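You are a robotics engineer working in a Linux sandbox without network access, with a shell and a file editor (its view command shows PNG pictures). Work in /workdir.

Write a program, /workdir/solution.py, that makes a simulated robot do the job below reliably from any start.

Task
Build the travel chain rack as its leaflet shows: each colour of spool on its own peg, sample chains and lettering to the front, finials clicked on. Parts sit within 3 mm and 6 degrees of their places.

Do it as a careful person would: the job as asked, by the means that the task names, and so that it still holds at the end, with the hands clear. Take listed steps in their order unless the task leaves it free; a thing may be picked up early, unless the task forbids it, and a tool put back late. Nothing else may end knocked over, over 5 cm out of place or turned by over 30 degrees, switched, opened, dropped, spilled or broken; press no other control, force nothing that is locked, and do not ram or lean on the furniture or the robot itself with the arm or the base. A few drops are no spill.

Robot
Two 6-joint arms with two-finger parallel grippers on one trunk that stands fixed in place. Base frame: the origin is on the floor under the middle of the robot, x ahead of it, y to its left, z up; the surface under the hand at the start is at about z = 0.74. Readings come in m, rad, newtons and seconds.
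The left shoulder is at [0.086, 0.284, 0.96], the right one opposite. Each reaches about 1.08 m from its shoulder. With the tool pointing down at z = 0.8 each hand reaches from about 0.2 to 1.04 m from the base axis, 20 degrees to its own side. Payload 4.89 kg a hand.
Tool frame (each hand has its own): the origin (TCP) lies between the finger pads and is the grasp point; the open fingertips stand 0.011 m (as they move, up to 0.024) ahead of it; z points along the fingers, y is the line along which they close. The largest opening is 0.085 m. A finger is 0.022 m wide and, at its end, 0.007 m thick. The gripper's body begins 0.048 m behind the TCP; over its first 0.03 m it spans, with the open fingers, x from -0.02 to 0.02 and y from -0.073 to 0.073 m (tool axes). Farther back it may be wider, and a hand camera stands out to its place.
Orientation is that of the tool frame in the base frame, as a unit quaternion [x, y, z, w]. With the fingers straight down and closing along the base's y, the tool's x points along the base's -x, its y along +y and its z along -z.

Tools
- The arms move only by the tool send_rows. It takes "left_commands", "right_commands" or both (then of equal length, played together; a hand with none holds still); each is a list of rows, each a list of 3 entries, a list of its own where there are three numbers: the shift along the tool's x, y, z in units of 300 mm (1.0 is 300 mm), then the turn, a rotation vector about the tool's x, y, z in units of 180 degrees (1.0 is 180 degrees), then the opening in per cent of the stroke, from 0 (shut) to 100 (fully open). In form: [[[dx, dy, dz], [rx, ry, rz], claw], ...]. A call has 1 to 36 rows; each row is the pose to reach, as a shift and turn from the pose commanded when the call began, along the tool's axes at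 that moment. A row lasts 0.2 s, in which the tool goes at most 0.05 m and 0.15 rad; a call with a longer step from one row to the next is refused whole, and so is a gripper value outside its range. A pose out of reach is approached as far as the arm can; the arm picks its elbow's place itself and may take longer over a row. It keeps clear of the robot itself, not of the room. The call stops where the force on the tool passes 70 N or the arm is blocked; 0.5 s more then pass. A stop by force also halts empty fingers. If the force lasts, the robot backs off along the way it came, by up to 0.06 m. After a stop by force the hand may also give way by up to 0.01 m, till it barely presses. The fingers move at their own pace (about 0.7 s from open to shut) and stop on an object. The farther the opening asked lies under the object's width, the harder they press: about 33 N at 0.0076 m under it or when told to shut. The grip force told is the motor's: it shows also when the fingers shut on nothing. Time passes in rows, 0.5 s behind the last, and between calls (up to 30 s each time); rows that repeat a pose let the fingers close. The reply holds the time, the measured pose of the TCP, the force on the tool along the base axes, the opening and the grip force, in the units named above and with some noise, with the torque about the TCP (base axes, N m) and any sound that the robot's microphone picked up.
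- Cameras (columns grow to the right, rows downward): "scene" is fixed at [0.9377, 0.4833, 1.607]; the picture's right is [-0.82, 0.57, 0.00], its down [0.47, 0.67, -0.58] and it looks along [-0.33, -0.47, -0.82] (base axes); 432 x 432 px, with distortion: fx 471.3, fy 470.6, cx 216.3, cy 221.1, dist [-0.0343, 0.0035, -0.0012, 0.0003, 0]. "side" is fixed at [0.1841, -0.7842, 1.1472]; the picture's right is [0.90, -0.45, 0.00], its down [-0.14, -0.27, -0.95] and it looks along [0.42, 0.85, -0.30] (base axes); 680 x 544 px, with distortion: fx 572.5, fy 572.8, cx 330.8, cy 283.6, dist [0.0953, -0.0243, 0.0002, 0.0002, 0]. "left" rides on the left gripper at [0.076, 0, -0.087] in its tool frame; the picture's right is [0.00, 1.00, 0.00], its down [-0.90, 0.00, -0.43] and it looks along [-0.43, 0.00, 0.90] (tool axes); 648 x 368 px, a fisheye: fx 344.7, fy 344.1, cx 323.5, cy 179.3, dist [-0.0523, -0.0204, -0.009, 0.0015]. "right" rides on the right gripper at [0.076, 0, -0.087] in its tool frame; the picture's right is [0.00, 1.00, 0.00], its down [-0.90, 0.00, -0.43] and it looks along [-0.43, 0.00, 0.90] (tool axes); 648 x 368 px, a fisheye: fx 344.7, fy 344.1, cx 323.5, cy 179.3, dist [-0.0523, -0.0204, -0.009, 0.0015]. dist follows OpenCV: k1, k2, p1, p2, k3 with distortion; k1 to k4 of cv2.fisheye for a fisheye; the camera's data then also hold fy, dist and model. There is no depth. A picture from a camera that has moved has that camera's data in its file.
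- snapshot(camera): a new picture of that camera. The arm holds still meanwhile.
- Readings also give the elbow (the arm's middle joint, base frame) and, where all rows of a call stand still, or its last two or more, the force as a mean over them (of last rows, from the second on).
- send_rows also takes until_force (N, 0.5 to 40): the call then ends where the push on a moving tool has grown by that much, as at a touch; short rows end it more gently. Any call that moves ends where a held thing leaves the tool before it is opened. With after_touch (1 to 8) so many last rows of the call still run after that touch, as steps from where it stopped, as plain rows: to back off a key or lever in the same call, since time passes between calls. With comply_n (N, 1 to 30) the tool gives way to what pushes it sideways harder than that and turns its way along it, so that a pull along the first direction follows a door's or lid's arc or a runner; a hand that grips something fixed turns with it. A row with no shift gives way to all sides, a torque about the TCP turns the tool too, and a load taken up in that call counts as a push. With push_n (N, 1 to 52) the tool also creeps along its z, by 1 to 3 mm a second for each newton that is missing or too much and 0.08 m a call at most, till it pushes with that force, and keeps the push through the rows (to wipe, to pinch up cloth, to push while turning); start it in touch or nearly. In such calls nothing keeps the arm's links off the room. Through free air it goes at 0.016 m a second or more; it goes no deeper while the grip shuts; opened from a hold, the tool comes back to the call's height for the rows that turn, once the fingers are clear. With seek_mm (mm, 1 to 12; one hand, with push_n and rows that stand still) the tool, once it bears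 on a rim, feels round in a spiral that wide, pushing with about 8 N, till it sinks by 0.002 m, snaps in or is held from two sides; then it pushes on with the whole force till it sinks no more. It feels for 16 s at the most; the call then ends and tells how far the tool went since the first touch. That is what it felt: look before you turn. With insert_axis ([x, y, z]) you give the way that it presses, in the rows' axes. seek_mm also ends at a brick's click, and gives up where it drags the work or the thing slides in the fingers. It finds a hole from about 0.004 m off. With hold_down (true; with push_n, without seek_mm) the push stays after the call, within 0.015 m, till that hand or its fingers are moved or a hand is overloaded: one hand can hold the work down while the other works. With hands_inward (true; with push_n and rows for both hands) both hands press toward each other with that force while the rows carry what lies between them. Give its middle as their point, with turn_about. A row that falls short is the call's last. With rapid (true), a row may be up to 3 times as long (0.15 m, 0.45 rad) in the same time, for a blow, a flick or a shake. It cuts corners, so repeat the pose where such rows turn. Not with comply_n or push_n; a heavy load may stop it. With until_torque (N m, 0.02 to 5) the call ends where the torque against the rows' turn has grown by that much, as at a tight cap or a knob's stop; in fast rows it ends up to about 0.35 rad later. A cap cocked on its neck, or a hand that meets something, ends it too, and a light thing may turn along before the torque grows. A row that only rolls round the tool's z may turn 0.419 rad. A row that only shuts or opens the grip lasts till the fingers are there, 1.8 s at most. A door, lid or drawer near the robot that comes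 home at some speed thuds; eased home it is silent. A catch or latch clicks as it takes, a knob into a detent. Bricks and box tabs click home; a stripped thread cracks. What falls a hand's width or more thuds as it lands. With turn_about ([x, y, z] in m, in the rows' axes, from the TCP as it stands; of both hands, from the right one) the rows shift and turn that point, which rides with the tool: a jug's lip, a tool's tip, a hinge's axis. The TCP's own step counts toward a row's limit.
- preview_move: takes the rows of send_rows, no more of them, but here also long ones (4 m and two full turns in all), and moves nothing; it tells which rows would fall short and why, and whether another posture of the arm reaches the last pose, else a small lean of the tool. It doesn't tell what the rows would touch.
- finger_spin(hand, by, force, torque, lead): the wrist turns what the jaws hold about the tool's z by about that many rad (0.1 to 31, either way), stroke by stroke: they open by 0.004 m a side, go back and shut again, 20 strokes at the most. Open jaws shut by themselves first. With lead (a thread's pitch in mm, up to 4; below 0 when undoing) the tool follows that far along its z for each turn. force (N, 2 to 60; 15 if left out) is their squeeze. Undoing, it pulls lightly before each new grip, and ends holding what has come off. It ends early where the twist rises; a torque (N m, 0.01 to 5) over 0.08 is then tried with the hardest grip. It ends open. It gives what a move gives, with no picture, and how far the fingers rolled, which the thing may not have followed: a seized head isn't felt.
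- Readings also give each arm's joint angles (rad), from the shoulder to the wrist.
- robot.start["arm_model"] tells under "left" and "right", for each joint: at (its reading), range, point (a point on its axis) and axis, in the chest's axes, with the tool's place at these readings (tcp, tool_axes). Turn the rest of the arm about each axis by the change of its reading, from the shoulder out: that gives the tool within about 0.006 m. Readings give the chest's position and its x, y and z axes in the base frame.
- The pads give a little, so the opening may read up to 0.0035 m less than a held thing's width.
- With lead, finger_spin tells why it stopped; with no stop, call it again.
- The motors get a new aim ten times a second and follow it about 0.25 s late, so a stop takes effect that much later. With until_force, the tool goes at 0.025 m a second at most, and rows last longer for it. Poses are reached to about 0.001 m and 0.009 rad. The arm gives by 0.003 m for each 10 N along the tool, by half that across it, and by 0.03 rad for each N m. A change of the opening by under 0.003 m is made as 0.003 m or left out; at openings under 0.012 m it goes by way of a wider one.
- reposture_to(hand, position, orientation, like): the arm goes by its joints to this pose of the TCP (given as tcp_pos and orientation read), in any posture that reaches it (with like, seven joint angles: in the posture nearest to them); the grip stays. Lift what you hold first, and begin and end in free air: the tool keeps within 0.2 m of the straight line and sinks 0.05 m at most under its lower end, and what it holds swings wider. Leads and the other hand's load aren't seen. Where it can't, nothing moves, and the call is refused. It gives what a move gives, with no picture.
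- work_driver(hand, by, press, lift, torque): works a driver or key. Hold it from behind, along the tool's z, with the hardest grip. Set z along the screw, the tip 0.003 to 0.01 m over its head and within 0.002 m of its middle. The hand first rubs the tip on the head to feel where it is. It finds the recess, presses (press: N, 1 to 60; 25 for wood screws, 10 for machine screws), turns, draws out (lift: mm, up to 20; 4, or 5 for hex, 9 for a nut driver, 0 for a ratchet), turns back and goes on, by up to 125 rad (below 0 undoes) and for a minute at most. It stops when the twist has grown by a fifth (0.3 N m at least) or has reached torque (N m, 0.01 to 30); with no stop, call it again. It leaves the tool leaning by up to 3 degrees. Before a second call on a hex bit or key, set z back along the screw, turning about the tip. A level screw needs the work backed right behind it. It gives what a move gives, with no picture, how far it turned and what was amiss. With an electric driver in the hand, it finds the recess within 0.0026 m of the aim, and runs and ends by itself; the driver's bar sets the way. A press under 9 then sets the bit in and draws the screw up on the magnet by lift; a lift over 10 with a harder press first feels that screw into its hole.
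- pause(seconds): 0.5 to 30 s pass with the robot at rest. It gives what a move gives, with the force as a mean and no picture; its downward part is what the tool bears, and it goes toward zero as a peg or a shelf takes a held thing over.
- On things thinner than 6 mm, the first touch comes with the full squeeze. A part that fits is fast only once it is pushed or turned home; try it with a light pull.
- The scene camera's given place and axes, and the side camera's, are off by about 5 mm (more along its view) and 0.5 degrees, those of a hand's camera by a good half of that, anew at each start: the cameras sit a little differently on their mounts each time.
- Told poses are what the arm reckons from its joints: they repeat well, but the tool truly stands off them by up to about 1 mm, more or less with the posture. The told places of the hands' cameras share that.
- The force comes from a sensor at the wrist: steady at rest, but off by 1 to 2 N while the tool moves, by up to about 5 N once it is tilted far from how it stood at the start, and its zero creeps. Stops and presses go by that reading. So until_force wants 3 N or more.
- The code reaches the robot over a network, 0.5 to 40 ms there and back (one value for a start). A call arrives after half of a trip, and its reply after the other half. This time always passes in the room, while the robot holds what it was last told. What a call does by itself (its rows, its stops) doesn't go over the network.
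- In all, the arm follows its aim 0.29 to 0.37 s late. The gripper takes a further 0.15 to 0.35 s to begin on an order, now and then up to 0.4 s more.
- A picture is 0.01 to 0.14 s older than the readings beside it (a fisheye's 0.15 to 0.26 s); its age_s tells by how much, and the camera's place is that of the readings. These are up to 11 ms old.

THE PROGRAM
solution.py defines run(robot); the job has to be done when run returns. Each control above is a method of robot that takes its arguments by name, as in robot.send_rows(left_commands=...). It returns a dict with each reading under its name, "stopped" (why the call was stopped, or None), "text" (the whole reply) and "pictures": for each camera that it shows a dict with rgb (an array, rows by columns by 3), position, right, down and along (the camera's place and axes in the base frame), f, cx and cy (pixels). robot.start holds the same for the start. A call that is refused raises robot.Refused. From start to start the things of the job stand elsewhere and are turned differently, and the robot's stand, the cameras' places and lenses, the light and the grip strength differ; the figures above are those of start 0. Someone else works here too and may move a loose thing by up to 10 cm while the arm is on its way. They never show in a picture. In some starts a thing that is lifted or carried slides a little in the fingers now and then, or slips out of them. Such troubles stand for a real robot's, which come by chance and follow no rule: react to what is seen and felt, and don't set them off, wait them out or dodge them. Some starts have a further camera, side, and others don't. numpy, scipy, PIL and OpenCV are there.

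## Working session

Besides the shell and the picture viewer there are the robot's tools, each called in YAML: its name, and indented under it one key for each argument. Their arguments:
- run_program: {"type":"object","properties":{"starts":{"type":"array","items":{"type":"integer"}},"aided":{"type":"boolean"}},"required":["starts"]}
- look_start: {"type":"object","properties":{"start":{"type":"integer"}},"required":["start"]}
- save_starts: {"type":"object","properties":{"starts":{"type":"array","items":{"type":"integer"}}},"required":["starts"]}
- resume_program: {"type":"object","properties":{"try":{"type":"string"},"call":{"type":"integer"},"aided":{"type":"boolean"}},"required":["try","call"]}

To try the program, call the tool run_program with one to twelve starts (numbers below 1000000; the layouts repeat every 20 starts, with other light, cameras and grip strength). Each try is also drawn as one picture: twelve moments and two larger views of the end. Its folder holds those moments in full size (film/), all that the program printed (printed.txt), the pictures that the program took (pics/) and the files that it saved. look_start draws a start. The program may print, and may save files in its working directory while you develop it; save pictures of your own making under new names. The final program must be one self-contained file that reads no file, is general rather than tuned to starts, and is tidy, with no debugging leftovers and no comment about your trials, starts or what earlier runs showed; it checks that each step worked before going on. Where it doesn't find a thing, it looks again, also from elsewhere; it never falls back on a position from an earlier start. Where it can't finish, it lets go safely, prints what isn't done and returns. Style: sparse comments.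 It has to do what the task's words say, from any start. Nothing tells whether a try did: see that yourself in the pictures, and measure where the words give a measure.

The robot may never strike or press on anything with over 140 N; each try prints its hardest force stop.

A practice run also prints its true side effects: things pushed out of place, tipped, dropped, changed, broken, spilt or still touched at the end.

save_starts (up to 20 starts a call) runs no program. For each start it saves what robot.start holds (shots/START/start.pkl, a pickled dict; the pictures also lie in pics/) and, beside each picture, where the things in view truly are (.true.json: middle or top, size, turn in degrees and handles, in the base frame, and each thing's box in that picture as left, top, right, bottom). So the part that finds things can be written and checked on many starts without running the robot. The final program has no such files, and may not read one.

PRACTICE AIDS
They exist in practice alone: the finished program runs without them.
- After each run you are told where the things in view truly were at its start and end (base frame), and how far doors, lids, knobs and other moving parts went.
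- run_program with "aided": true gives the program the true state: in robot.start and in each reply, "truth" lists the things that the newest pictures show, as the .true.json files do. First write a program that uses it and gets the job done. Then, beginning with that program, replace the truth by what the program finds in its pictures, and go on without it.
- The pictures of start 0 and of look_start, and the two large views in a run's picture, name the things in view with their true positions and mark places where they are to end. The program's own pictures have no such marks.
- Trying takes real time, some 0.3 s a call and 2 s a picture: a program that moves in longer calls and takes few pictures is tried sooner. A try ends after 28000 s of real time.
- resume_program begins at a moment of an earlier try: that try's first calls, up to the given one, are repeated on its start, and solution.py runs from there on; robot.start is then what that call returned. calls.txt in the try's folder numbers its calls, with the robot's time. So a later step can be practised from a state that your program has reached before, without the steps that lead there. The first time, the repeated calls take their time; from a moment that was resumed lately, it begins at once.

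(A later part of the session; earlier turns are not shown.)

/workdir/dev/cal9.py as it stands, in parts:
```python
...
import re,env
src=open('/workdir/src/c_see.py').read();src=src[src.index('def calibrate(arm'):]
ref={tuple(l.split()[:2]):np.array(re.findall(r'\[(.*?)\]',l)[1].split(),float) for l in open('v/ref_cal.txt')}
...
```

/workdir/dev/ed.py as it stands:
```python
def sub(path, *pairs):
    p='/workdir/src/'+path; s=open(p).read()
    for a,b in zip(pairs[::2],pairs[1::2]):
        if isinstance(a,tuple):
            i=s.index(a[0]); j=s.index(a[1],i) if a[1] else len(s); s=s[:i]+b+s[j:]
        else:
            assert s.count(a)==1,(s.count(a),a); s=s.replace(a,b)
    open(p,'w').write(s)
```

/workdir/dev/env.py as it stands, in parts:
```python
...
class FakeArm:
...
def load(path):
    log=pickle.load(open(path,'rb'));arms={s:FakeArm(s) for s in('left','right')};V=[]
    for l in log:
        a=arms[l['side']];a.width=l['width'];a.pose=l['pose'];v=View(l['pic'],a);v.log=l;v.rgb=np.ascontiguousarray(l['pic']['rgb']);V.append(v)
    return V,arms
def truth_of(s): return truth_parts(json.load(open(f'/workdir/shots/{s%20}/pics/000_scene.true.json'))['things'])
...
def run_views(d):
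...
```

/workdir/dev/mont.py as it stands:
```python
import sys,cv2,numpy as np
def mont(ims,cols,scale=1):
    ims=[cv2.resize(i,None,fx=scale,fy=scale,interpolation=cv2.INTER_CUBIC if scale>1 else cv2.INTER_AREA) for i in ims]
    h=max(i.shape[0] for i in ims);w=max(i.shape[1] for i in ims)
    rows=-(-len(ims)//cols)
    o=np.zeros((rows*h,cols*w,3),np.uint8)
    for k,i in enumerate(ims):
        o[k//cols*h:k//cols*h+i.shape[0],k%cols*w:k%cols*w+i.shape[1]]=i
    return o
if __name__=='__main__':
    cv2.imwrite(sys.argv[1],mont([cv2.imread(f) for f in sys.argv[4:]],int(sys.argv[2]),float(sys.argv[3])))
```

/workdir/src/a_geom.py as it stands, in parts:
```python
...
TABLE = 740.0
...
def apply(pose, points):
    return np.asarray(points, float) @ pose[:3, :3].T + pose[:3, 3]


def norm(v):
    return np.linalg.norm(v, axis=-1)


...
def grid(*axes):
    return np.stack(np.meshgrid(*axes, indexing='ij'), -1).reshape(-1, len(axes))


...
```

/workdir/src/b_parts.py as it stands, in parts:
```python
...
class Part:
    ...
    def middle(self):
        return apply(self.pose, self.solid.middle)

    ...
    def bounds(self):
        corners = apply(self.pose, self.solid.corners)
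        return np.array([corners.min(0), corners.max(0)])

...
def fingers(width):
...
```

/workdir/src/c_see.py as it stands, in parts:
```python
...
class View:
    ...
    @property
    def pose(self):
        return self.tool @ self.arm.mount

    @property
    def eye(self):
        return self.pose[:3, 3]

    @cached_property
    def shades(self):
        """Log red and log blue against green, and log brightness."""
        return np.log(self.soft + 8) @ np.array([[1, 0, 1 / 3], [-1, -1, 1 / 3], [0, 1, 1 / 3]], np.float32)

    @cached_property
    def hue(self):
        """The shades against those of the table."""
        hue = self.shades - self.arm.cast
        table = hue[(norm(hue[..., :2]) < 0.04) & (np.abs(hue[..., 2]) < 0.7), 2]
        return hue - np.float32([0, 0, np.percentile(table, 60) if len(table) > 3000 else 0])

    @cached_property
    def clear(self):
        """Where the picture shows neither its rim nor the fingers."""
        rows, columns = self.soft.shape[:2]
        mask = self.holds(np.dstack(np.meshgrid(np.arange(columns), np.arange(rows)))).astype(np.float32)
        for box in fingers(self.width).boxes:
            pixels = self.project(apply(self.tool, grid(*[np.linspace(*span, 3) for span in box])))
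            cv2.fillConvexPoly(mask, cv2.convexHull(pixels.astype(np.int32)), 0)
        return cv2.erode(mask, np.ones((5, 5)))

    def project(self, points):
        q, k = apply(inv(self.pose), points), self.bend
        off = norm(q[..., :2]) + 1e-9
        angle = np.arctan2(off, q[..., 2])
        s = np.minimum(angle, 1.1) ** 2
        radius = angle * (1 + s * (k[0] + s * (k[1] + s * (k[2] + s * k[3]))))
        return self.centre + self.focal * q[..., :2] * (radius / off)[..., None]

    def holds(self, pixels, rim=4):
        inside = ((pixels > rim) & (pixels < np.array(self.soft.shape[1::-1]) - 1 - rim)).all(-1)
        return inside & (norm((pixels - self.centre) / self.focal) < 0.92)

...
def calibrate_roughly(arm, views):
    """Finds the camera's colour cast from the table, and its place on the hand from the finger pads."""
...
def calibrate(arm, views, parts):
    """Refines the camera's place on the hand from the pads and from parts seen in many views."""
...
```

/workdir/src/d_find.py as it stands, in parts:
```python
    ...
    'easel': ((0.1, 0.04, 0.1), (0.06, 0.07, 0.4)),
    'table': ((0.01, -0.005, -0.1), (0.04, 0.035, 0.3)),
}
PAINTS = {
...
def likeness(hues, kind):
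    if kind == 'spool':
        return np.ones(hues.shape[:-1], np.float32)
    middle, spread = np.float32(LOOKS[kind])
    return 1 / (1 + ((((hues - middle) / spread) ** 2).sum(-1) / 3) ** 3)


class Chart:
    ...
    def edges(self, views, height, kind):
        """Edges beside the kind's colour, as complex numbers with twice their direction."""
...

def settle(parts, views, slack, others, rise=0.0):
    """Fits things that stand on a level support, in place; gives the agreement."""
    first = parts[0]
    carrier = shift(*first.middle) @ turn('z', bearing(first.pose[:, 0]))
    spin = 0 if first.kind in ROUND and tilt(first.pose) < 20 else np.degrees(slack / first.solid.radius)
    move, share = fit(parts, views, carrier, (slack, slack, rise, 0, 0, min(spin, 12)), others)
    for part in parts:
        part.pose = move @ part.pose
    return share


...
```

run_program:
  starts: [40,42,44,46,48,49,51,54,55,56,58,59]

```text
start 40: the program ran to its end; ended at 43 s after 29 calls; force stops 0; side effects: none; picture: runs/011_start40/film.png
truly, at the start (base frame, m): travel rack base middle [0.679, 0.048, 0.75], turned -89.0 degrees; stepped plywood cheek middle [0.738, 0.274, 0.849], turned -91.0 degrees; stepped plywood cheek middle [0.737, 0.214, 0.849], turned -91.0 degrees; peg shelf middle [0.56, -0.231, 0.758], turned -81.0 degrees; velvet sample bar middle [0.697, -0.224, 0.766], turned -88.0 degrees; peg shelf middle [0.639, -0.212, 0.758], turned -88.0 degrees; velvet sample bar middle [0.801, -0.198, 0.766], turned -103.0 degrees; red painted spool middle [0.564, 0.073, 0.762], turned 104.0 degrees; blue painted spool middle [0.456, 0.239, 0.762], turned -38.0 degrees; yellow painted spool middle [0.505, -0.01, 0.762], turned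 97.0 degrees; green painted spool middle [0.446, 0.183, 0.762], turned 64.0 degrees; black painted spool middle [0.499, 0.091, 0.762], turned 109.0 degrees; pink painted spool middle [0.563, -0.051, 0.762], turned 78.0 degrees; white painted spool middle [0.446, 0.29, 0.762], turned 106.0 degrees; purple painted spool middle [0.525, 0.154, 0.762], turned 102.0 degrees; grooved top rail middle [0.418, -0.009, 0.747], turned -103.0 degrees
truly, at the end (base frame, m): travel rack base middle [0.679, 0.048, 0.75], turned -89.0 degrees; stepped plywood cheek middle [0.738, 0.274, 0.849], turned -91.0 degrees; stepped plywood cheek middle [0.737, 0.214, 0.849], turned -91.0 degrees; peg shelf middle [0.56, -0.231, 0.758], turned -81.0 degrees; velvet sample bar middle [0.697, -0.224, 0.766], turned -88.0 degrees; peg shelf middle [0.639, -0.212, 0.758], turned -88.0 degrees; velvet sample bar middle [0.801, -0.198, 0.766], turned -103.0 degrees; red painted spool middle [0.564, 0.073, 0.762], turned 104.0 degrees; blue painted spool middle [0.456, 0.239, 0.762], turned -38.0 degrees; yellow painted spool middle [0.505, -0.01, 0.762], turned 97.0 degrees; green painted spool middle [0.446, 0.183, 0.762], turned 64.0 degrees; black painted spool middle [0.499, 0.091, 0.762], turned 109.0 degrees; pink painted spool middle [0.563, -0.051, 0.762], turned 78.0 degrees; white painted spool middle [0.446, 0.29, 0.762], turned 106.0 degrees; purple painted spool middle [0.525, 0.154, 0.762], turned 102.0 degrees; grooved top rail middle [0.418, -0.009, 0.747], turned -103.0 degrees

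start 42: the program ran to its end; ended at 41 s after 29 calls; force stops 0; side effects: none; picture: runs/011_start42/film.png
truly, at the start (base frame, m): travel rack base middle [0.739, 0.005, 0.75], turned 78.0 degrees; stepped plywood cheek middle [0.779, 0.253, 0.849], turned -95.0 degrees; stepped plywood cheek middle [0.773, 0.193, 0.849], turned -95.0 degrees; peg shelf middle [0.479, -0.024, 0.758], turned 77.0 degrees; velvet sample bar middle [0.8, -0.245, 0.766], turned -90.0 degrees; peg shelf middle [0.597, -0.295, 0.758], turned -55.0 degrees; velvet sample bar middle [0.95, -0.247, 0.766], turned 129.0 degrees; red painted spool middle [0.594, 0.033, 0.762], turned 91.0 degrees; blue painted spool middle [0.533, 0.221, 0.762], turned 99.0 degrees; yellow painted spool middle [0.587, -0.148, 0.762], turned 86.0 degrees; green painted spool middle [0.615, 0.197, 0.762], turned 88.0 degrees; black painted spool middle [0.573, 0.129, 0.762], turned 103.0 degrees; pink painted spool middle [0.594, -0.042, 0.762], turned 114.0 degrees; white painted spool middle [0.525, 0.328, 0.762], turned 95.0 degrees; purple painted spool middle [0.607, 0.077, 0.762], turned 90.0 degrees; grooved top rail middle [0.737, -0.282, 0.747], turned 88.0 degrees
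truly, at the end (base frame, m): travel rack base middle [0.739, 0.005, 0.75], turned 78.0 degrees; stepped plywood cheek middle [0.779, 0.253, 0.849], turned -95.0 degrees; stepped plywood cheek middle [0.773, 0.193, 0.849], turned -95.0 degrees; peg shelf middle [0.479, -0.024, 0.758], turned 77.0 degrees; velvet sample bar middle [0.8, -0.245, 0.766], turned -90.0 degrees; peg shelf middle [0.597, -0.295, 0.758], turned -55.0 degrees; velvet sample bar middle [0.95, -0.247, 0.766], turned 129.0 degrees; red painted spool middle [0.594, 0.033, 0.762], turned 91.0 degrees; blue painted spool middle [0.533, 0.221, 0.762], turned 99.0 degrees; yellow painted spool middle [0.587, -0.148, 0.762], turned 86.0 degrees; green painted spool middle [0.615, 0.197, 0.762], turned 88.0 degrees; black painted spool middle [0.573, 0.129, 0.762], turned 103.0 degrees; pink painted spool middle [0.594, -0.042, 0.762], turned 114.0 degrees; white painted spool middle [0.525, 0.328, 0.762], turned 95.0 degrees; purple painted spool middle [0.607, 0.077, 0.762], turned 90.0 degrees; grooved top rail middle [0.737, -0.282, 0.747], turned 88.0 degrees

start 44: the program ran to its end; ended at 43 s after 29 calls; force stops 0; side effects: none; picture: runs/011_start44/film.png
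truly, at the start (base frame, m): travel rack base middle [0.808, -0.052, 0.75], turned -90.0 degrees; stepped plywood cheek middle [0.816, 0.177, 0.849], turned -89.0 degrees; stepped plywood cheek middle [0.817, 0.117, 0.849], turned -89.0 degrees; peg shelf middle [0.574, -0.278, 0.758], turned -44.0 degrees; velvet sample bar middle [0.825, -0.295, 0.766], turned -89.0 degrees; peg shelf middle [0.717, -0.292, 0.758], turned -87.0 degrees; velvet sample bar middle [0.992, -0.336, 0.766], turned 24.0 degrees; red painted spool middle [0.693, -0.024, 0.762], turned 81.0 degrees; blue painted spool middle [0.586, 0.22, 0.762], turned 55.0 degrees; yellow painted spool middle [0.592, -0.1, 0.762], turned 126.0 degrees; green painted spool middle [0.559, 0.121, 0.762], turned 106.0 degrees; black painted spool middle [0.64, 0.136, 0.762], turned -142.0 degrees; pink painted spool middle [0.669, -0.111, 0.762], turned 78.0 degrees; white painted spool middle [0.672, 0.276, 0.762], turned 117.0 degrees; purple painted spool middle [0.573, -0.039, 0.762], turned 166.0 degrees; grooved top rail middle [0.778, -0.29, 0.747], turned -92.0 degrees
truly, at the end (base frame, m): travel rack base middle [0.808, -0.052, 0.75], turned -90.0 degrees; stepped plywood cheek middle [0.816, 0.177, 0.849], turned -89.0 degrees; stepped plywood cheek middle [0.817, 0.117, 0.849], turned -89.0 degrees; peg shelf middle [0.574, -0.278, 0.758], turned -44.0 degrees; velvet sample bar middle [0.825, -0.295, 0.766], turned -89.0 degrees; peg shelf middle [0.717, -0.292, 0.758], turned -87.0 degrees; velvet sample bar middle [0.992, -0.336, 0.766], turned 24.0 degrees; red painted spool middle [0.693, -0.024, 0.762], turned 81.0 degrees; blue painted spool middle [0.586, 0.22, 0.762], turned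 55.0 degrees; yellow painted spool middle [0.592, -0.1, 0.762], turned 126.0 degrees; green painted spool middle [0.559, 0.121, 0.762], turned 106.0 degrees; black painted spool middle [0.64, 0.136, 0.762], turned -142.0 degrees; pink painted spool middle [0.669, -0.111, 0.762], turned 78.0 degrees; white painted spool middle [0.672, 0.276, 0.762], turned 117.0 degrees; purple painted spool middle [0.573, -0.039, 0.762], turned 166.0 degrees; grooved top rail middle [0.778, -0.29, 0.747], turned -92.0 degrees

start 46: the program ran to its end; ended at 42 s after 29 calls; force stops 0; side effects: none; picture: runs/011_start46/film.png
truly, at the start (base frame, m): travel rack base middle [0.649, -0.064, 0.75], turned -8.0 degrees; stepped plywood cheek middle [0.689, 0.186, 0.849], turned -88.0 degrees; stepped plywood cheek middle [0.692, 0.126, 0.849], turned -88.0 degrees; peg shelf middle [0.36, -0.173, 0.758], turned -19.0 degrees; velvet sample bar middle [0.698, -0.307, 0.766], turned -99.0 degrees; peg shelf middle [0.528, -0.383, 0.758], turned -84.0 degrees; velvet sample bar middle [0.879, -0.343, 0.766], turned -130.0 degrees; red painted spool middle [0.537, 0.085, 0.762], turned 134.0 degrees; blue painted spool middle [0.504, 0.216, 0.762], turned 89.0 degrees; yellow painted spool middle [0.548, -0.221, 0.762], turned 99.0 degrees; green painted spool middle [0.465, 0.144, 0.762], turned 153.0 degrees; black painted spool middle [0.432, -0.001, 0.762], turned 115.0 degrees; pink painted spool middle [0.452, -0.076, 0.762], turned 99.0 degrees; white painted spool middle [0.588, 0.32, 0.762], turned 51.0 degrees; purple painted spool middle [0.475, 0.085, 0.762], turned 117.0 degrees; grooved top rail middle [0.625, -0.288, 0.747], turned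 -92.0 degrees
truly, at the end (base frame, m): travel rack base middle [0.649, -0.064, 0.75], turned -8.0 degrees; stepped plywood cheek middle [0.689, 0.186, 0.849], turned -88.0 degrees; stepped plywood cheek middle [0.692, 0.126, 0.849], turned -88.0 degrees; peg shelf middle [0.36, -0.173, 0.758], turned -19.0 degrees; velvet sample bar middle [0.698, -0.307, 0.766], turned -99.0 degrees; peg shelf middle [0.528, -0.383, 0.758], turned -84.0 degrees; velvet sample bar middle [0.879, -0.343, 0.766], turned -130.0 degrees; red painted spool middle [0.537, 0.085, 0.762], turned 134.0 degrees; blue painted spool middle [0.504, 0.216, 0.762], turned 89.0 degrees; yellow painted spool middle [0.548, -0.221, 0.762], turned 99.0 degrees; green painted spool middle [0.465, 0.144, 0.762], turned 153.0 degrees; black painted spool middle [0.432, -0.001, 0.762], turned 115.0 degrees; pink painted spool middle [0.452, -0.076, 0.762], turned 99.0 degrees; white painted spool middle [0.588, 0.32, 0.762], turned 51.0 degrees; purple painted spool middle [0.475, 0.085, 0.762], turned 117.0 degrees; grooved top rail middle [0.625, -0.288, 0.747], turned -92.0 degrees

start 48: the program ran to its end; ended at 44 s after 29 calls; force stops 0; side effects: none; picture: runs/011_start48/film.png
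truly, at the start (base frame, m): travel rack base middle [0.698, 0.111, 0.75], turned -90.0 degrees; stepped plywood cheek middle [0.74, 0.351, 0.849], turned -94.0 degrees; stepped plywood cheek middle [0.736, 0.291, 0.849], turned -94.0 degrees; peg shelf middle [0.485, 0.062, 0.758], turned 83.0 degrees; velvet sample bar middle [0.73, -0.151, 0.766], turned -91.0 degrees; peg shelf middle [0.534, -0.162, 0.758], turned 153.0 degrees; velvet sample bar middle [0.856, -0.257, 0.766], turned -77.0 degrees; red painted spool middle [0.551, 0.128, 0.762], turned 80.0 degrees; blue painted spool middle [0.473, 0.256, 0.762], turned 66.0 degrees; yellow painted spool middle [0.613, -0.042, 0.762], turned -71.0 degrees; green painted spool middle [0.561, 0.312, 0.762], turned 82.0 degrees; black painted spool middle [0.555, 0.266, 0.762], turned 88.0 degrees; pink painted spool middle [0.587, 0.012, 0.762], turned 87.0 degrees; white painted spool middle [0.457, 0.388, 0.762], turned 90.0 degrees; purple painted spool middle [0.531, 0.214, 0.762], turned 70.0 degrees; grooved top rail middle [0.682, -0.157, 0.747], turned -95.0 degrees
truly, at the end (base frame, m): travel rack base middle [0.698, 0.111, 0.75], turned -90.0 degrees; stepped plywood cheek middle [0.74, 0.351, 0.849], turned -94.0 degrees; stepped plywood cheek middle [0.736, 0.291, 0.849], turned -94.0 degrees; peg shelf middle [0.485, 0.062, 0.758], turned 83.0 degrees; velvet sample bar middle [0.73, -0.151, 0.766], turned -91.0 degrees; peg shelf middle [0.534, -0.162, 0.758], turned 153.0 degrees; velvet sample bar middle [0.856, -0.257, 0.766], turned -77.0 degrees; red painted spool middle [0.551, 0.128, 0.762], turned 80.0 degrees; blue painted spool middle [0.473, 0.256, 0.762], turned 66.0 degrees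; yellow painted spool middle [0.613, -0.042, 0.762], turned -71.0 degrees; green painted spool middle [0.561, 0.312, 0.762], turned 82.0 degrees; black painted spool middle [0.555, 0.266, 0.762], turned 88.0 degrees; pink painted spool middle [0.587, 0.012, 0.762], turned 87.0 degrees; white painted spool middle [0.457, 0.388, 0.762], turned 90.0 degrees; purple painted spool middle [0.531, 0.214, 0.762], turned 70.0 degrees; grooved top rail middle [0.682, -0.157, 0.747], turned -95.0 degrees

start 49: the program ran to its end; ended at 42 s after 29 calls; force stops 0; side effects: none; picture: runs/011_start49/film.png
truly, at the start (base frame, m): travel rack base middle [0.762, 0.007, 0.75], turned -99.0 degrees; stepped plywood cheek middle [0.816, 0.255, 0.849], turned -82.0 degrees; stepped plywood cheek middle [0.824, 0.196, 0.849], turned -82.0 degrees; peg shelf middle [0.471, -0.194, 0.758], turned 89.0 degrees; velvet sample bar middle [0.809, -0.283, 0.766], turned -95.0 degrees; peg shelf middle [0.577, -0.359, 0.758], turned -109.0 degrees; velvet sample bar middle [0.963, -0.294, 0.766], turned -37.0 degrees; red painted spool middle [0.613, 0.015, 0.762], turned 117.0 degrees; blue painted spool middle [0.552, 0.148, 0.762], turned -127.0 degrees; yellow painted spool middle [0.561, -0.13, 0.762], turned 20.0 degrees; green painted spool middle [0.495, 0.143, 0.762], turned 85.0 degrees; black painted spool middle [0.622, 0.161, 0.762], turned 65.0 degrees; pink painted spool middle [0.568, -0.054, 0.762], turned 106.0 degrees; white painted spool middle [0.538, 0.331, 0.762], turned 44.0 degrees; purple painted spool middle [0.603, 0.085, 0.762], turned 118.0 degrees; grooved top rail middle [0.76, -0.243, 0.747], turned -87.0 degrees
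truly, at the end (base frame, m): travel rack base middle [0.762, 0.007, 0.75], turned -99.0 degrees; stepped plywood cheek middle [0.816, 0.255, 0.849], turned -82.0 degrees; stepped plywood cheek middle [0.824, 0.196, 0.849], turned -82.0 degrees; peg shelf middle [0.471, -0.194, 0.758], turned 89.0 degrees; velvet sample bar middle [0.809, -0.283, 0.766], turned -95.0 degrees; peg shelf middle [0.577, -0.359, 0.758], turned -109.0 degrees; velvet sample bar middle [0.963, -0.294, 0.766], turned -37.0 degrees; red painted spool middle [0.613, 0.015, 0.762], turned 117.0 degrees; blue painted spool middle [0.552, 0.148, 0.762], turned -127.0 degrees; yellow painted spool middle [0.561, -0.13, 0.762], turned 20.0 degrees; green painted spool middle [0.495, 0.143, 0.762], turned 85.0 degrees; black painted spool middle [0.622, 0.161, 0.762], turned 65.0 degrees; pink painted spool middle [0.568, -0.054, 0.762], turned 106.0 degrees; white painted spool middle [0.538, 0.331, 0.762], turned 44.0 degrees; purple painted spool middle [0.603, 0.085, 0.762], turned 118.0 degrees; grooved top rail middle [0.76, -0.243, 0.747], turned -87.0 degrees

start 51: the program ran to its end; ended at 43 s after 29 calls; force stops 0; side effects: none; picture: runs/011_start51/film.png
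truly, at the start (base frame, m): travel rack base middle [0.737, 0.12, 0.75], turned -112.0 degrees; stepped plywood cheek middle [0.76, 0.355, 0.849], turned -89.0 degrees; stepped plywood cheek middle [0.761, 0.295, 0.849], turned -89.0 degrees; peg shelf middle [0.365, -0.114, 0.758], turned -79.0 degrees; velvet sample bar middle [0.766, -0.145, 0.766], turned -86.0 degrees; peg shelf middle [0.58, -0.147, 0.758], turned -99.0 degrees; velvet sample bar middle [0.834, -0.152, 0.766], turned -88.0 degrees; red painted spool middle [0.568, 0.129, 0.762], turned 67.0 degrees; blue painted spool middle [0.491, 0.301, 0.762], turned 69.0 degrees; yellow painted spool middle [0.499, 0.099, 0.762], turned 58.0 degrees; green painted spool middle [0.506, 0.185, 0.762], turned 83.0 degrees; black painted spool middle [0.563, 0.274, 0.762], turned 62.0 degrees; pink painted spool middle [0.545, 0.027, 0.762], turned 3.0 degrees; white painted spool middle [0.476, 0.38, 0.762], turned -158.0 degrees; purple painted spool middle [0.583, 0.217, 0.762], turned -18.0 degrees; grooved top rail middle [0.674, -0.189, 0.747], turned -100.0 degrees
truly, at the end (base frame, m): travel rack base middle [0.737, 0.12, 0.75], turned -112.0 degrees; stepped plywood cheek middle [0.76, 0.355, 0.849], turned -89.0 degrees; stepped plywood cheek middle [0.761, 0.295, 0.849], turned -89.0 degrees; peg shelf middle [0.365, -0.114, 0.758], turned -79.0 degrees; velvet sample bar middle [0.766, -0.145, 0.766], turned -86.0 degrees; peg shelf middle [0.58, -0.147, 0.758], turned -99.0 degrees; velvet sample bar middle [0.834, -0.152, 0.766], turned -88.0 degrees; red painted spool middle [0.568, 0.129, 0.762], turned 67.0 degrees; blue painted spool middle [0.491, 0.301, 0.762], turned 69.0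 degrees; yellow painted spool middle [0.499, 0.099, 0.762], turned 58.0 degrees; green painted spool middle [0.506, 0.185, 0.762], turned 83.0 degrees; black painted spool middle [0.563, 0.274, 0.762], turned 62.0 degrees; pink painted spool middle [0.545, 0.027, 0.762], turned 3.0 degrees; white painted spool middle [0.476, 0.38, 0.762], turned -158.0 degrees; purple painted spool middle [0.583, 0.217, 0.762], turned -18.0 degrees; grooved top rail middle [0.674, -0.189, 0.747], turned -100.0 degrees

start 54: the program ran to its end; ended at 43 s after 29 calls; force stops 0; side effects: none; picture: runs/011_start54/film.png
truly, at the start (base frame, m): travel rack base middle [0.803, 0.028, 0.75], turned 1.0 degrees; stepped plywood cheek middle [0.822, 0.256, 0.849], turned -83.0 degrees; stepped plywood cheek middle [0.83, 0.197, 0.849], turned -83.0 degrees; peg shelf middle [0.637, -0.225, 0.758], turned -85.0 degrees; velvet sample bar middle [0.733, -0.214, 0.766], turned -106.0 degrees; peg shelf middle [0.489, -0.07, 0.758], turned 90.0 degrees; velvet sample bar middle [0.902, -0.204, 0.766], turned -98.0 degrees; red painted spool middle [0.603, 0.025, 0.762], turned 103.0 degrees; blue painted spool middle [0.777, 0.328, 0.762], turned 58.0 degrees; yellow painted spool middle [0.614, -0.041, 0.762], turned 110.0 degrees; green painted spool middle [0.56, 0.163, 0.762], turned 40.0 degrees; black painted spool middle [0.648, 0.2, 0.762], turned 176.0 degrees; pink painted spool middle [0.651, 0.024, 0.762], turned 86.0 degrees; white painted spool middle [0.638, 0.299, 0.762], turned 65.0 degrees; purple painted spool middle [0.595, 0.111, 0.762], turned 92.0 degrees; grooved top rail middle [0.832, -0.212, 0.747], turned -85.0 degrees
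truly, at the end (base frame, m): travel rack base middle [0.803, 0.028, 0.75], turned 1.0 degrees; stepped plywood cheek middle [0.822, 0.256, 0.849], turned -83.0 degrees; stepped plywood cheek middle [0.83, 0.197, 0.849], turned -83.0 degrees; peg shelf middle [0.637, -0.225, 0.758], turned -85.0 degrees; velvet sample bar middle [0.733, -0.214, 0.766], turned -106.0 degrees; peg shelf middle [0.489, -0.07, 0.758], turned 90.0 degrees; velvet sample bar middle [0.902, -0.204, 0.766], turned -98.0 degrees; red painted spool middle [0.603, 0.025, 0.762], turned 103.0 degrees; blue painted spool middle [0.777, 0.328, 0.762], turned 58.0 degrees; yellow painted spool middle [0.614, -0.041, 0.762], turned 110.0 degrees; green painted spool middle [0.56, 0.163, 0.762], turned 40.0 degrees; black painted spool middle [0.648, 0.2, 0.762], turned 176.0 degrees; pink painted spool middle [0.651, 0.024, 0.762], turned 86.0 degrees; white painted spool middle [0.638, 0.299, 0.762], turned 65.0 degrees; purple painted spool middle [0.595, 0.111, 0.762], turned 92.0 degrees; grooved top rail middle [0.832, -0.212, 0.747], turned -85.0 degrees

start 55: the program ran to its end; ended at 43 s after 29 calls; force stops 0; side effects: none; picture: runs/011_start55/film.png
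truly, at the start (base frame, m): travel rack base middle [0.799, -0.1, 0.75], turned -93.0 degrees; stepped plywood cheek middle [0.838, 0.159, 0.849], turned -89.0 degrees; stepped plywood cheek middle [0.839, 0.099, 0.849], turned -89.0 degrees; peg shelf middle [0.622, -0.388, 0.758], turned 116.0 degrees; velvet sample bar middle [0.837, -0.44, 0.766], turned -87.0 degrees; peg shelf middle [0.727, -0.361, 0.758], turned -90.0 degrees; velvet sample bar middle [1.037, -0.394, 0.766], turned 16.0 degrees; red painted spool middle [0.605, -0.062, 0.762], turned 66.0 degrees; blue painted spool middle [0.586, 0.107, 0.762], turned 90.0 degrees; yellow painted spool middle [0.598, -0.184, 0.762], turned 96.0 degrees; green painted spool middle [0.66, 0.132, 0.762], turned 67.0 degrees; black painted spool middle [0.67, 0.064, 0.762], turned 89.0 degrees; pink painted spool middle [0.654, -0.108, 0.762], turned 86.0 degrees; white painted spool middle [0.571, 0.21, 0.762], turned 76.0 degrees; purple painted spool middle [0.59, -0.123, 0.762], turned -97.0 degrees; grooved top rail middle [0.793, -0.386, 0.747], turned -88.0 degrees
truly, at the end (base frame, m): travel rack base middle [0.799, -0.1, 0.75], turned -93.0 degrees; stepped plywood cheek middle [0.838, 0.159, 0.849], turned -89.0 degrees; stepped plywood cheek middle [0.839, 0.099, 0.849], turned -89.0 degrees; peg shelf middle [0.622, -0.388, 0.758], turned 116.0 degrees; velvet sample bar middle [0.837, -0.44, 0.766], turned -87.0 degrees; peg shelf middle [0.727, -0.361, 0.758], turned -90.0 degrees; velvet sample bar middle [1.037, -0.394, 0.766], turned 16.0 degrees; red painted spool middle [0.605, -0.062, 0.762], turned 66.0 degrees; blue painted spool middle [0.586, 0.107, 0.762], turned 90.0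 degrees; yellow painted spool middle [0.598, -0.184, 0.762], turned 96.0 degrees; green painted spool middle [0.66, 0.132, 0.762], turned 67.0 degrees; black painted spool middle [0.67, 0.064, 0.762], turned 89.0 degrees; pink painted spool middle [0.654, -0.108, 0.762], turned 86.0 degrees; white painted spool middle [0.571, 0.21, 0.762], turned 76.0 degrees; purple painted spool middle [0.59, -0.123, 0.762], turned -97.0 degrees; grooved top rail middle [0.793, -0.386, 0.747], turned -88.0 degrees

start 56: the program ran to its end; ended at 42 s after 29 calls; force stops 0; side effects: none; picture: runs/011_start56/film.png
truly, at the start (base frame, m): travel rack base middle [0.791, -0.039, 0.75], turned 92.0 degrees; stepped plywood cheek middle [0.865, 0.205, 0.849], turned -95.0 degrees; stepped plywood cheek middle [0.859, 0.145, 0.849], turned -95.0 degrees; peg shelf middle [0.669, -0.29, 0.758], turned -82.0 degrees; velvet sample bar middle [0.841, -0.29, 0.766], turned -94.0 degrees; peg shelf middle [0.564, -0.269, 0.758], turned -97.0 degrees; velvet sample bar middle [0.922, -0.243, 0.766], turned -84.0 degrees; red painted spool middle [0.65, -0.018, 0.762], turned -60.0 degrees; blue painted spool middle [0.563, 0.133, 0.762], turned 14.0 degrees; yellow painted spool middle [0.63, -0.129, 0.762], turned 86.0 degrees; green painted spool middle [0.688, 0.154, 0.762], turned 97.0 degrees; black painted spool middle [0.583, -0.022, 0.762], turned 120.0 degrees; pink painted spool middle [0.623, -0.079, 0.762], turned 78.0 degrees; white painted spool middle [0.682, 0.293, 0.762], turned 66.0 degrees; purple painted spool middle [0.604, 0.043, 0.762], turned 101.0 degrees; grooved top rail middle [0.746, -0.33, 0.747], turned -90.0 degrees
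truly, at the end (base frame, m): travel rack base middle [0.791, -0.039, 0.75], turned 92.0 degrees; stepped plywood cheek middle [0.865, 0.205, 0.849], turned -95.0 degrees; stepped plywood cheek middle [0.859, 0.145, 0.849], turned -95.0 degrees; peg shelf middle [0.669, -0.29, 0.758], turned -82.0 degrees; velvet sample bar middle [0.841, -0.29, 0.766], turned -94.0 degrees; peg shelf middle [0.564, -0.269, 0.758], turned -97.0 degrees; velvet sample bar middle [0.922, -0.243, 0.766], turned -84.0 degrees; red painted spool middle [0.65, -0.018, 0.762], turned -60.0 degrees; blue painted spool middle [0.563, 0.133, 0.762], turned 14.0 degrees; yellow painted spool middle [0.63, -0.129, 0.762], turned 86.0 degrees; green painted spool middle [0.688, 0.154, 0.762], turned 97.0 degrees; black painted spool middle [0.583, -0.022, 0.762], turned 120.0 degrees; pink painted spool middle [0.623, -0.079, 0.762], turned 78.0 degrees; white painted spool middle [0.682, 0.293, 0.762], turned 66.0 degrees; purple painted spool middle [0.604, 0.043, 0.762], turned 101.0 degrees; grooved top rail middle [0.746, -0.33, 0.747], turned -90.0 degrees

start 58: the program ran to its end; ended at 42 s after 29 calls; force stops 0; side effects: none; picture: runs/011_start58/film.png
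truly, at the start (base frame, m): travel rack base middle [0.695, 0.011, 0.75], turned -94.0 degrees; stepped plywood cheek middle [0.744, 0.236, 0.849], turned -97.0 degrees; stepped plywood cheek middle [0.736, 0.176, 0.849], turned -97.0 degrees; peg shelf middle [0.579, -0.255, 0.758], turned -92.0 degrees; velvet sample bar middle [0.751, -0.276, 0.766], turned -104.0 degrees; peg shelf middle [0.48, -0.27, 0.758], turned 74.0 degrees; velvet sample bar middle [0.817, -0.185, 0.766], turned -93.0 degrees; red painted spool middle [0.541, 0.04, 0.762], turned 88.0 degrees; blue painted spool middle [0.471, 0.261, 0.762], turned 80.0 degrees; yellow painted spool middle [0.491, -0.074, 0.762], turned 40.0 degrees; green painted spool middle [0.455, 0.088, 0.762], turned -158.0 degrees; black painted spool middle [0.576, 0.158, 0.762], turned 97.0 degrees; pink painted spool middle [0.553, -0.026, 0.762], turned 31.0 degrees; white painted spool middle [0.645, 0.363, 0.762], turned 101.0 degrees; purple painted spool middle [0.534, 0.091, 0.762], turned 95.0 degrees; grooved top rail middle [0.682, -0.278, 0.747], turned -89.0 degrees
truly, at the end (base frame, m): travel rack base middle [0.695, 0.011, 0.75], turned -94.0 degrees; stepped plywood cheek middle [0.744, 0.236, 0.849], turned -97.0 degrees; stepped plywood cheek middle [0.736, 0.176, 0.849], turned -97.0 degrees; peg shelf middle [0.579, -0.255, 0.758], turned -92.0 degrees; velvet sample bar middle [0.751, -0.276, 0.766], turned -104.0 degrees; peg shelf middle [0.48, -0.27, 0.758], turned 74.0 degrees; velvet sample bar middle [0.817, -0.185, 0.766], turned -93.0 degrees; red painted spool middle [0.541, 0.04, 0.762], turned 88.0 degrees; blue painted spool middle [0.471, 0.261, 0.762], turned 80.0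 degrees; yellow painted spool middle [0.491, -0.074, 0.762], turned 40.0 degrees; green painted spool middle [0.455, 0.088, 0.762], turned -158.0 degrees; black painted spool middle [0.576, 0.158, 0.762], turned 97.0 degrees; pink painted spool middle [0.553, -0.026, 0.762], turned 31.0 degrees; white painted spool middle [0.645, 0.363, 0.762], turned 101.0 degrees; purple painted spool middle [0.534, 0.091, 0.762], turned 95.0 degrees; grooved top rail middle [0.682, -0.278, 0.747], turned -89.0 degrees

start 59: the program ran to its end; ended at 42 s after 29 calls; force stops 0; side effects: none; picture: runs/011_start59/film.png
truly, at the start (base frame, m): travel rack base middle [0.727, 0.062, 0.75], turned 107.0 degrees; stepped plywood cheek middle [0.713, 0.297, 0.849], turned -89.0 degrees; stepped plywood cheek middle [0.715, 0.237, 0.849], turned -89.0 degrees; peg shelf middle [0.564, -0.191, 0.758], turned -95.0 degrees; velvet sample bar middle [0.736, -0.191, 0.766], turned -106.0 degrees; peg shelf middle [0.637, -0.206, 0.758], turned -96.0 degrees; velvet sample bar middle [0.855, -0.287, 0.766], turned 80.0 degrees; red painted spool middle [0.548, 0.075, 0.762], turned 92.0 degrees; blue painted spool middle [0.474, 0.201, 0.762], turned 77.0 degrees; yellow painted spool middle [0.498, 0.022, 0.762], turned 113.0 degrees; green painted spool middle [0.553, 0.269, 0.762], turned 142.0 degrees; black painted spool middle [0.562, 0.184, 0.762], turned 61.0 degrees; pink painted spool middle [0.549, -0.03, 0.762], turned 99.0 degrees; white painted spool middle [0.686, 0.359, 0.762], turned 123.0 degrees; purple painted spool middle [0.484, 0.08, 0.762], turned 96.0 degrees; grooved top rail middle [0.376, -0.137, 0.747], turned -110.0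 degrees
truly, at the end (base frame, m): travel rack base middle [0.727, 0.062, 0.75], turned 107.0 degrees; stepped plywood cheek middle [0.713, 0.297, 0.849], turned -89.0 degrees; stepped plywood cheek middle [0.715, 0.237, 0.849], turned -89.0 degrees; peg shelf middle [0.564, -0.191, 0.758], turned -95.0 degrees; velvet sample bar middle [0.736, -0.191, 0.766], turned -106.0 degrees; peg shelf middle [0.637, -0.206, 0.758], turned -96.0 degrees; velvet sample bar middle [0.855, -0.287, 0.766], turned 80.0 degrees; red painted spool middle [0.548, 0.075, 0.762], turned 92.0 degrees; blue painted spool middle [0.474, 0.201, 0.762], turned 77.0 degrees; yellow painted spool middle [0.498, 0.022, 0.762], turned 113.0 degrees; green painted spool middle [0.553, 0.269, 0.762], turned 142.0 degrees; black painted spool middle [0.562, 0.184, 0.762], turned 61.0 degrees; pink painted spool middle [0.549, -0.03, 0.762], turned 99.0 degrees; white painted spool middle [0.686, 0.359, 0.762], turned 123.0 degrees; purple painted spool middle [0.484, 0.08, 0.762], turned 96.0 degrees; grooved top rail middle [0.376, -0.137, 0.747], turned -110.0 degrees
```

```bash
cd /workdir && export OMP_NUM_THREADS=1 && cat > dev/e.py <<'E'
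from ed import sub
sub('c_see.py',
("    @cached_property\n    def clear","    def project"),
'''    @cached_property
    def clear(self):
        """Where the picture shows neither its rim nor the fingers."""
        rows, columns = self.soft.shape[:2]
        inside = self.holds(np.dstack(np.meshgrid(np.arange(columns), np.arange(rows))), 6)
        return inside * self.beside([Part('fingers', self.tool, fingers(self.width))])

    def beside(self, parts):
        """Where the picture shows none of the parts."""
        mask = np.ones(self.soft.shape[:2], np.float32)
        for part in parts:
            for box in part.solid.hulls:
                pixels = self.project(apply(part.pose, grid(*[np.linspace(*span, 4) for span in box])))
                cv2.fillConvexPoly(mask, cv2.convexHull(pixels.astype(np.int32)), 0)
        return cv2.erode(mask, np.ones((5, 5)))

''')
sub('d_find.py',
"    'table': ((0.01, -0.005, -0.1), (0.04, 0.035, 0.3)),\n",
"    'table': ((0.01, -0.005, -0.2), (0.035, 0.035, 0.3)),\n    'mat': ((0.17, -0.12, -0.15), (0.035, 0.03, 0.3)),\n",
"def settle(parts",
'''class Clutter:
    """Things that are not of the kit, as the space where no view sees through to the ground."""
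    CELL = 6.0

    def __init__(self, views, parts):
        self.bounds = np.array([(300, -640, TABLE + 3), (1060, 720, TABLE + 240)])
        axes = [np.arange(a, b, self.CELL) for a, b in self.bounds.T]
        points = grid(*axes)
        votes = np.zeros(len(points))
        for view in views:
            ground = np.float32(np.maximum(likeness(view.hue, 'table'), likeness(view.hue, 'mat')) > 0.5)
            ground = cv2.morphologyEx(cv2.medianBlur(ground, 5), cv2.MORPH_OPEN, np.ones((7, 7)))
            verdict = view.clear * view.beside(parts) * (1 - 100 * ground)
            left = votes >= 0
            votes[left] += ndimage.map_coordinates(verdict, view.project(points[left])[:, ::-1].T, order=0)
        lumps, _ = ndimage.label(votes.reshape([*map(len, axes)]) >= 3, np.ones((3, 3, 3)))
        filled = (lumps > 0) & (np.bincount(lumps.ravel())[lumps] > 20)
        self.filled = filled  #D
        filled = np.maximum.accumulate(filled[..., ::-1], axis=2)[..., ::-1]
        self.field = self.CELL * (ndimage.distance_transform_edt(~filled) - ndimage.distance_transform_edt(filled) - 0.5)

    def distance(self, points):
        return ndimage.map_coordinates(self.field, (points - self.bounds[0]).T / self.CELL, order=1, mode='nearest')


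def settle(parts''')
E
python dev/e.py; cat >> dev/env.py <<'E'
def surveyed(d):
    V=run_views(d);n=13 if int(d[:3])>10 else 11;P=[v.parts for v in V if v.parts][0];f=f'/workdir/v/cal{d}.pkl'
    cal=pickle.load(open(f,'rb')) if os.path.exists(f) else {}
    for side in ('left','right'):
        a=FakeArm(side);S=[v for v in V[:n] if v.arm.side==side]
        for v in S: v.arm=a
        if side not in cal: calibrate_roughly(a,S);calibrate(a,S,P);cal[side]=a.mount,a.cast
        a.mount,a.cast=cal[side]
    pickle.dump(cal,open(f,'wb'));return V[:n],P
E
cat > dev/t.py <<'E'
from env import *
ims=[]
for s in sys.argv[2:]:
    V,P=surveyed(f'011_start{s}');T=truth_of(int(s))
    bad=[t.name for t in T if not any(p.name==t.name and norm(p.middle-t.middle)<3 and (t.kind not in('bar','base') or p.pose[:3,0]@t.pose[:3,0]>.99) for p in P)]
    t0=time.time();C=Clutter(V,P);print(s,round(time.time()-t0,1),bad,[p.middle[:2].round() for p in P if p.kind in('finial','easel')])
    h=(C.filled*(np.arange(C.filled.shape[2])+1)).max(2)*6
    im=cv2.applyColorMap(np.uint8(h),cv2.COLORMAP_JET)*(h>0)[...,None].astype(np.uint8);im=cv2.resize(im,None,fx=2,fy=2,interpolation=0)
    for p in P:
        for q in apply(p.pose,p.solid.edges[:,0]): cv2.circle(im,(int((q[1]+640)/3),int((q[0]-300)/3)),0,(255,255,255))
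    im=im[::-1,::-1].copy();cv2.putText(im,s,(5,245),0,.5,(0,255,255));im[0]=im[:,0]=128;ims.append(im)
cv2.imwrite(sys.argv[1],mont(ims,3))
E
python dev/t.py v/a1.png 40 42 44 46 48 49 >/tmp/o1 & python dev/t.py v/a2.png 51 54 55 56 58 59; wait; cat /tmp/o1; python dev/mont.py v/a.png 1 1 v/a1.png v/a2.png; grep -h 'finial\|False' runs/011*/log.txt | awk '{printf "%s %s,", $4, $(NF-1)}'
```

```text
51 3.3 [] [array([947., 110.]), array([1090.,  644.]), array([737., 421.]), array([623., 423.])]
54 2.8 [] [array([1043.,   54.]), array([1102., -364.]), array([865., 383.]), array([756., 376.])]
55 3.0 [] [array([1034.,  -30.]), array([888., 235.]), array([744., 261.])]
56 3.0 [] [array([1042.,  -54.]), array([842., 278.]), array([917., 277.])]
58 3.1 [] [array([938.,  30.]), array([1180.,  325.]), array([657., 315.]), array([798., 346.])]
59 3.0 [] [array([948.,  57.]), array([1190.,  358.]), array([622., 365.]), array([672., 412.])]
40 3.2 [] [array([939.,  51.]), array([1173.,  760.]), array([645., 390.]), array([504., 232.])]
42 3.0 [] [array([965.,  92.]), array([1224.,  429.]), array([797., 319.]), array([680., 349.])]
44 3.4 [] [array([1009.,  -17.]), array([1278.,  557.]), array([726., 250.]), array([781., 277.])]
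46 3.2 [] [array([878.,  -8.]), array([897., 629.]), array([630., 252.]), array([695., 307.])]
48 2.7 [] [array([922.,  98.]), array([1066.,  644.]), array([593., 434.]), array([799., 436.])]
49 2.6 [] [array([997.,  10.]), array([1256.,  -22.]), array([740., 360.]), array([650., 233.])]
finial 1.00,finial 0.99,finial 1.00,finial 0.98,finial 0.99,finial 0.98,finial 0.98,finial 0.95,finial 1.00,finial 0.99,finial 1.00,finial 0.99,finial 1.00,finial 1.00,finial 1.00,finial 0.98,finial 1.00,finial 0.93,finial 0.97,finial 0.80,finial 0.97,finial 0.93,finial 1.00,finial 0.99,
```

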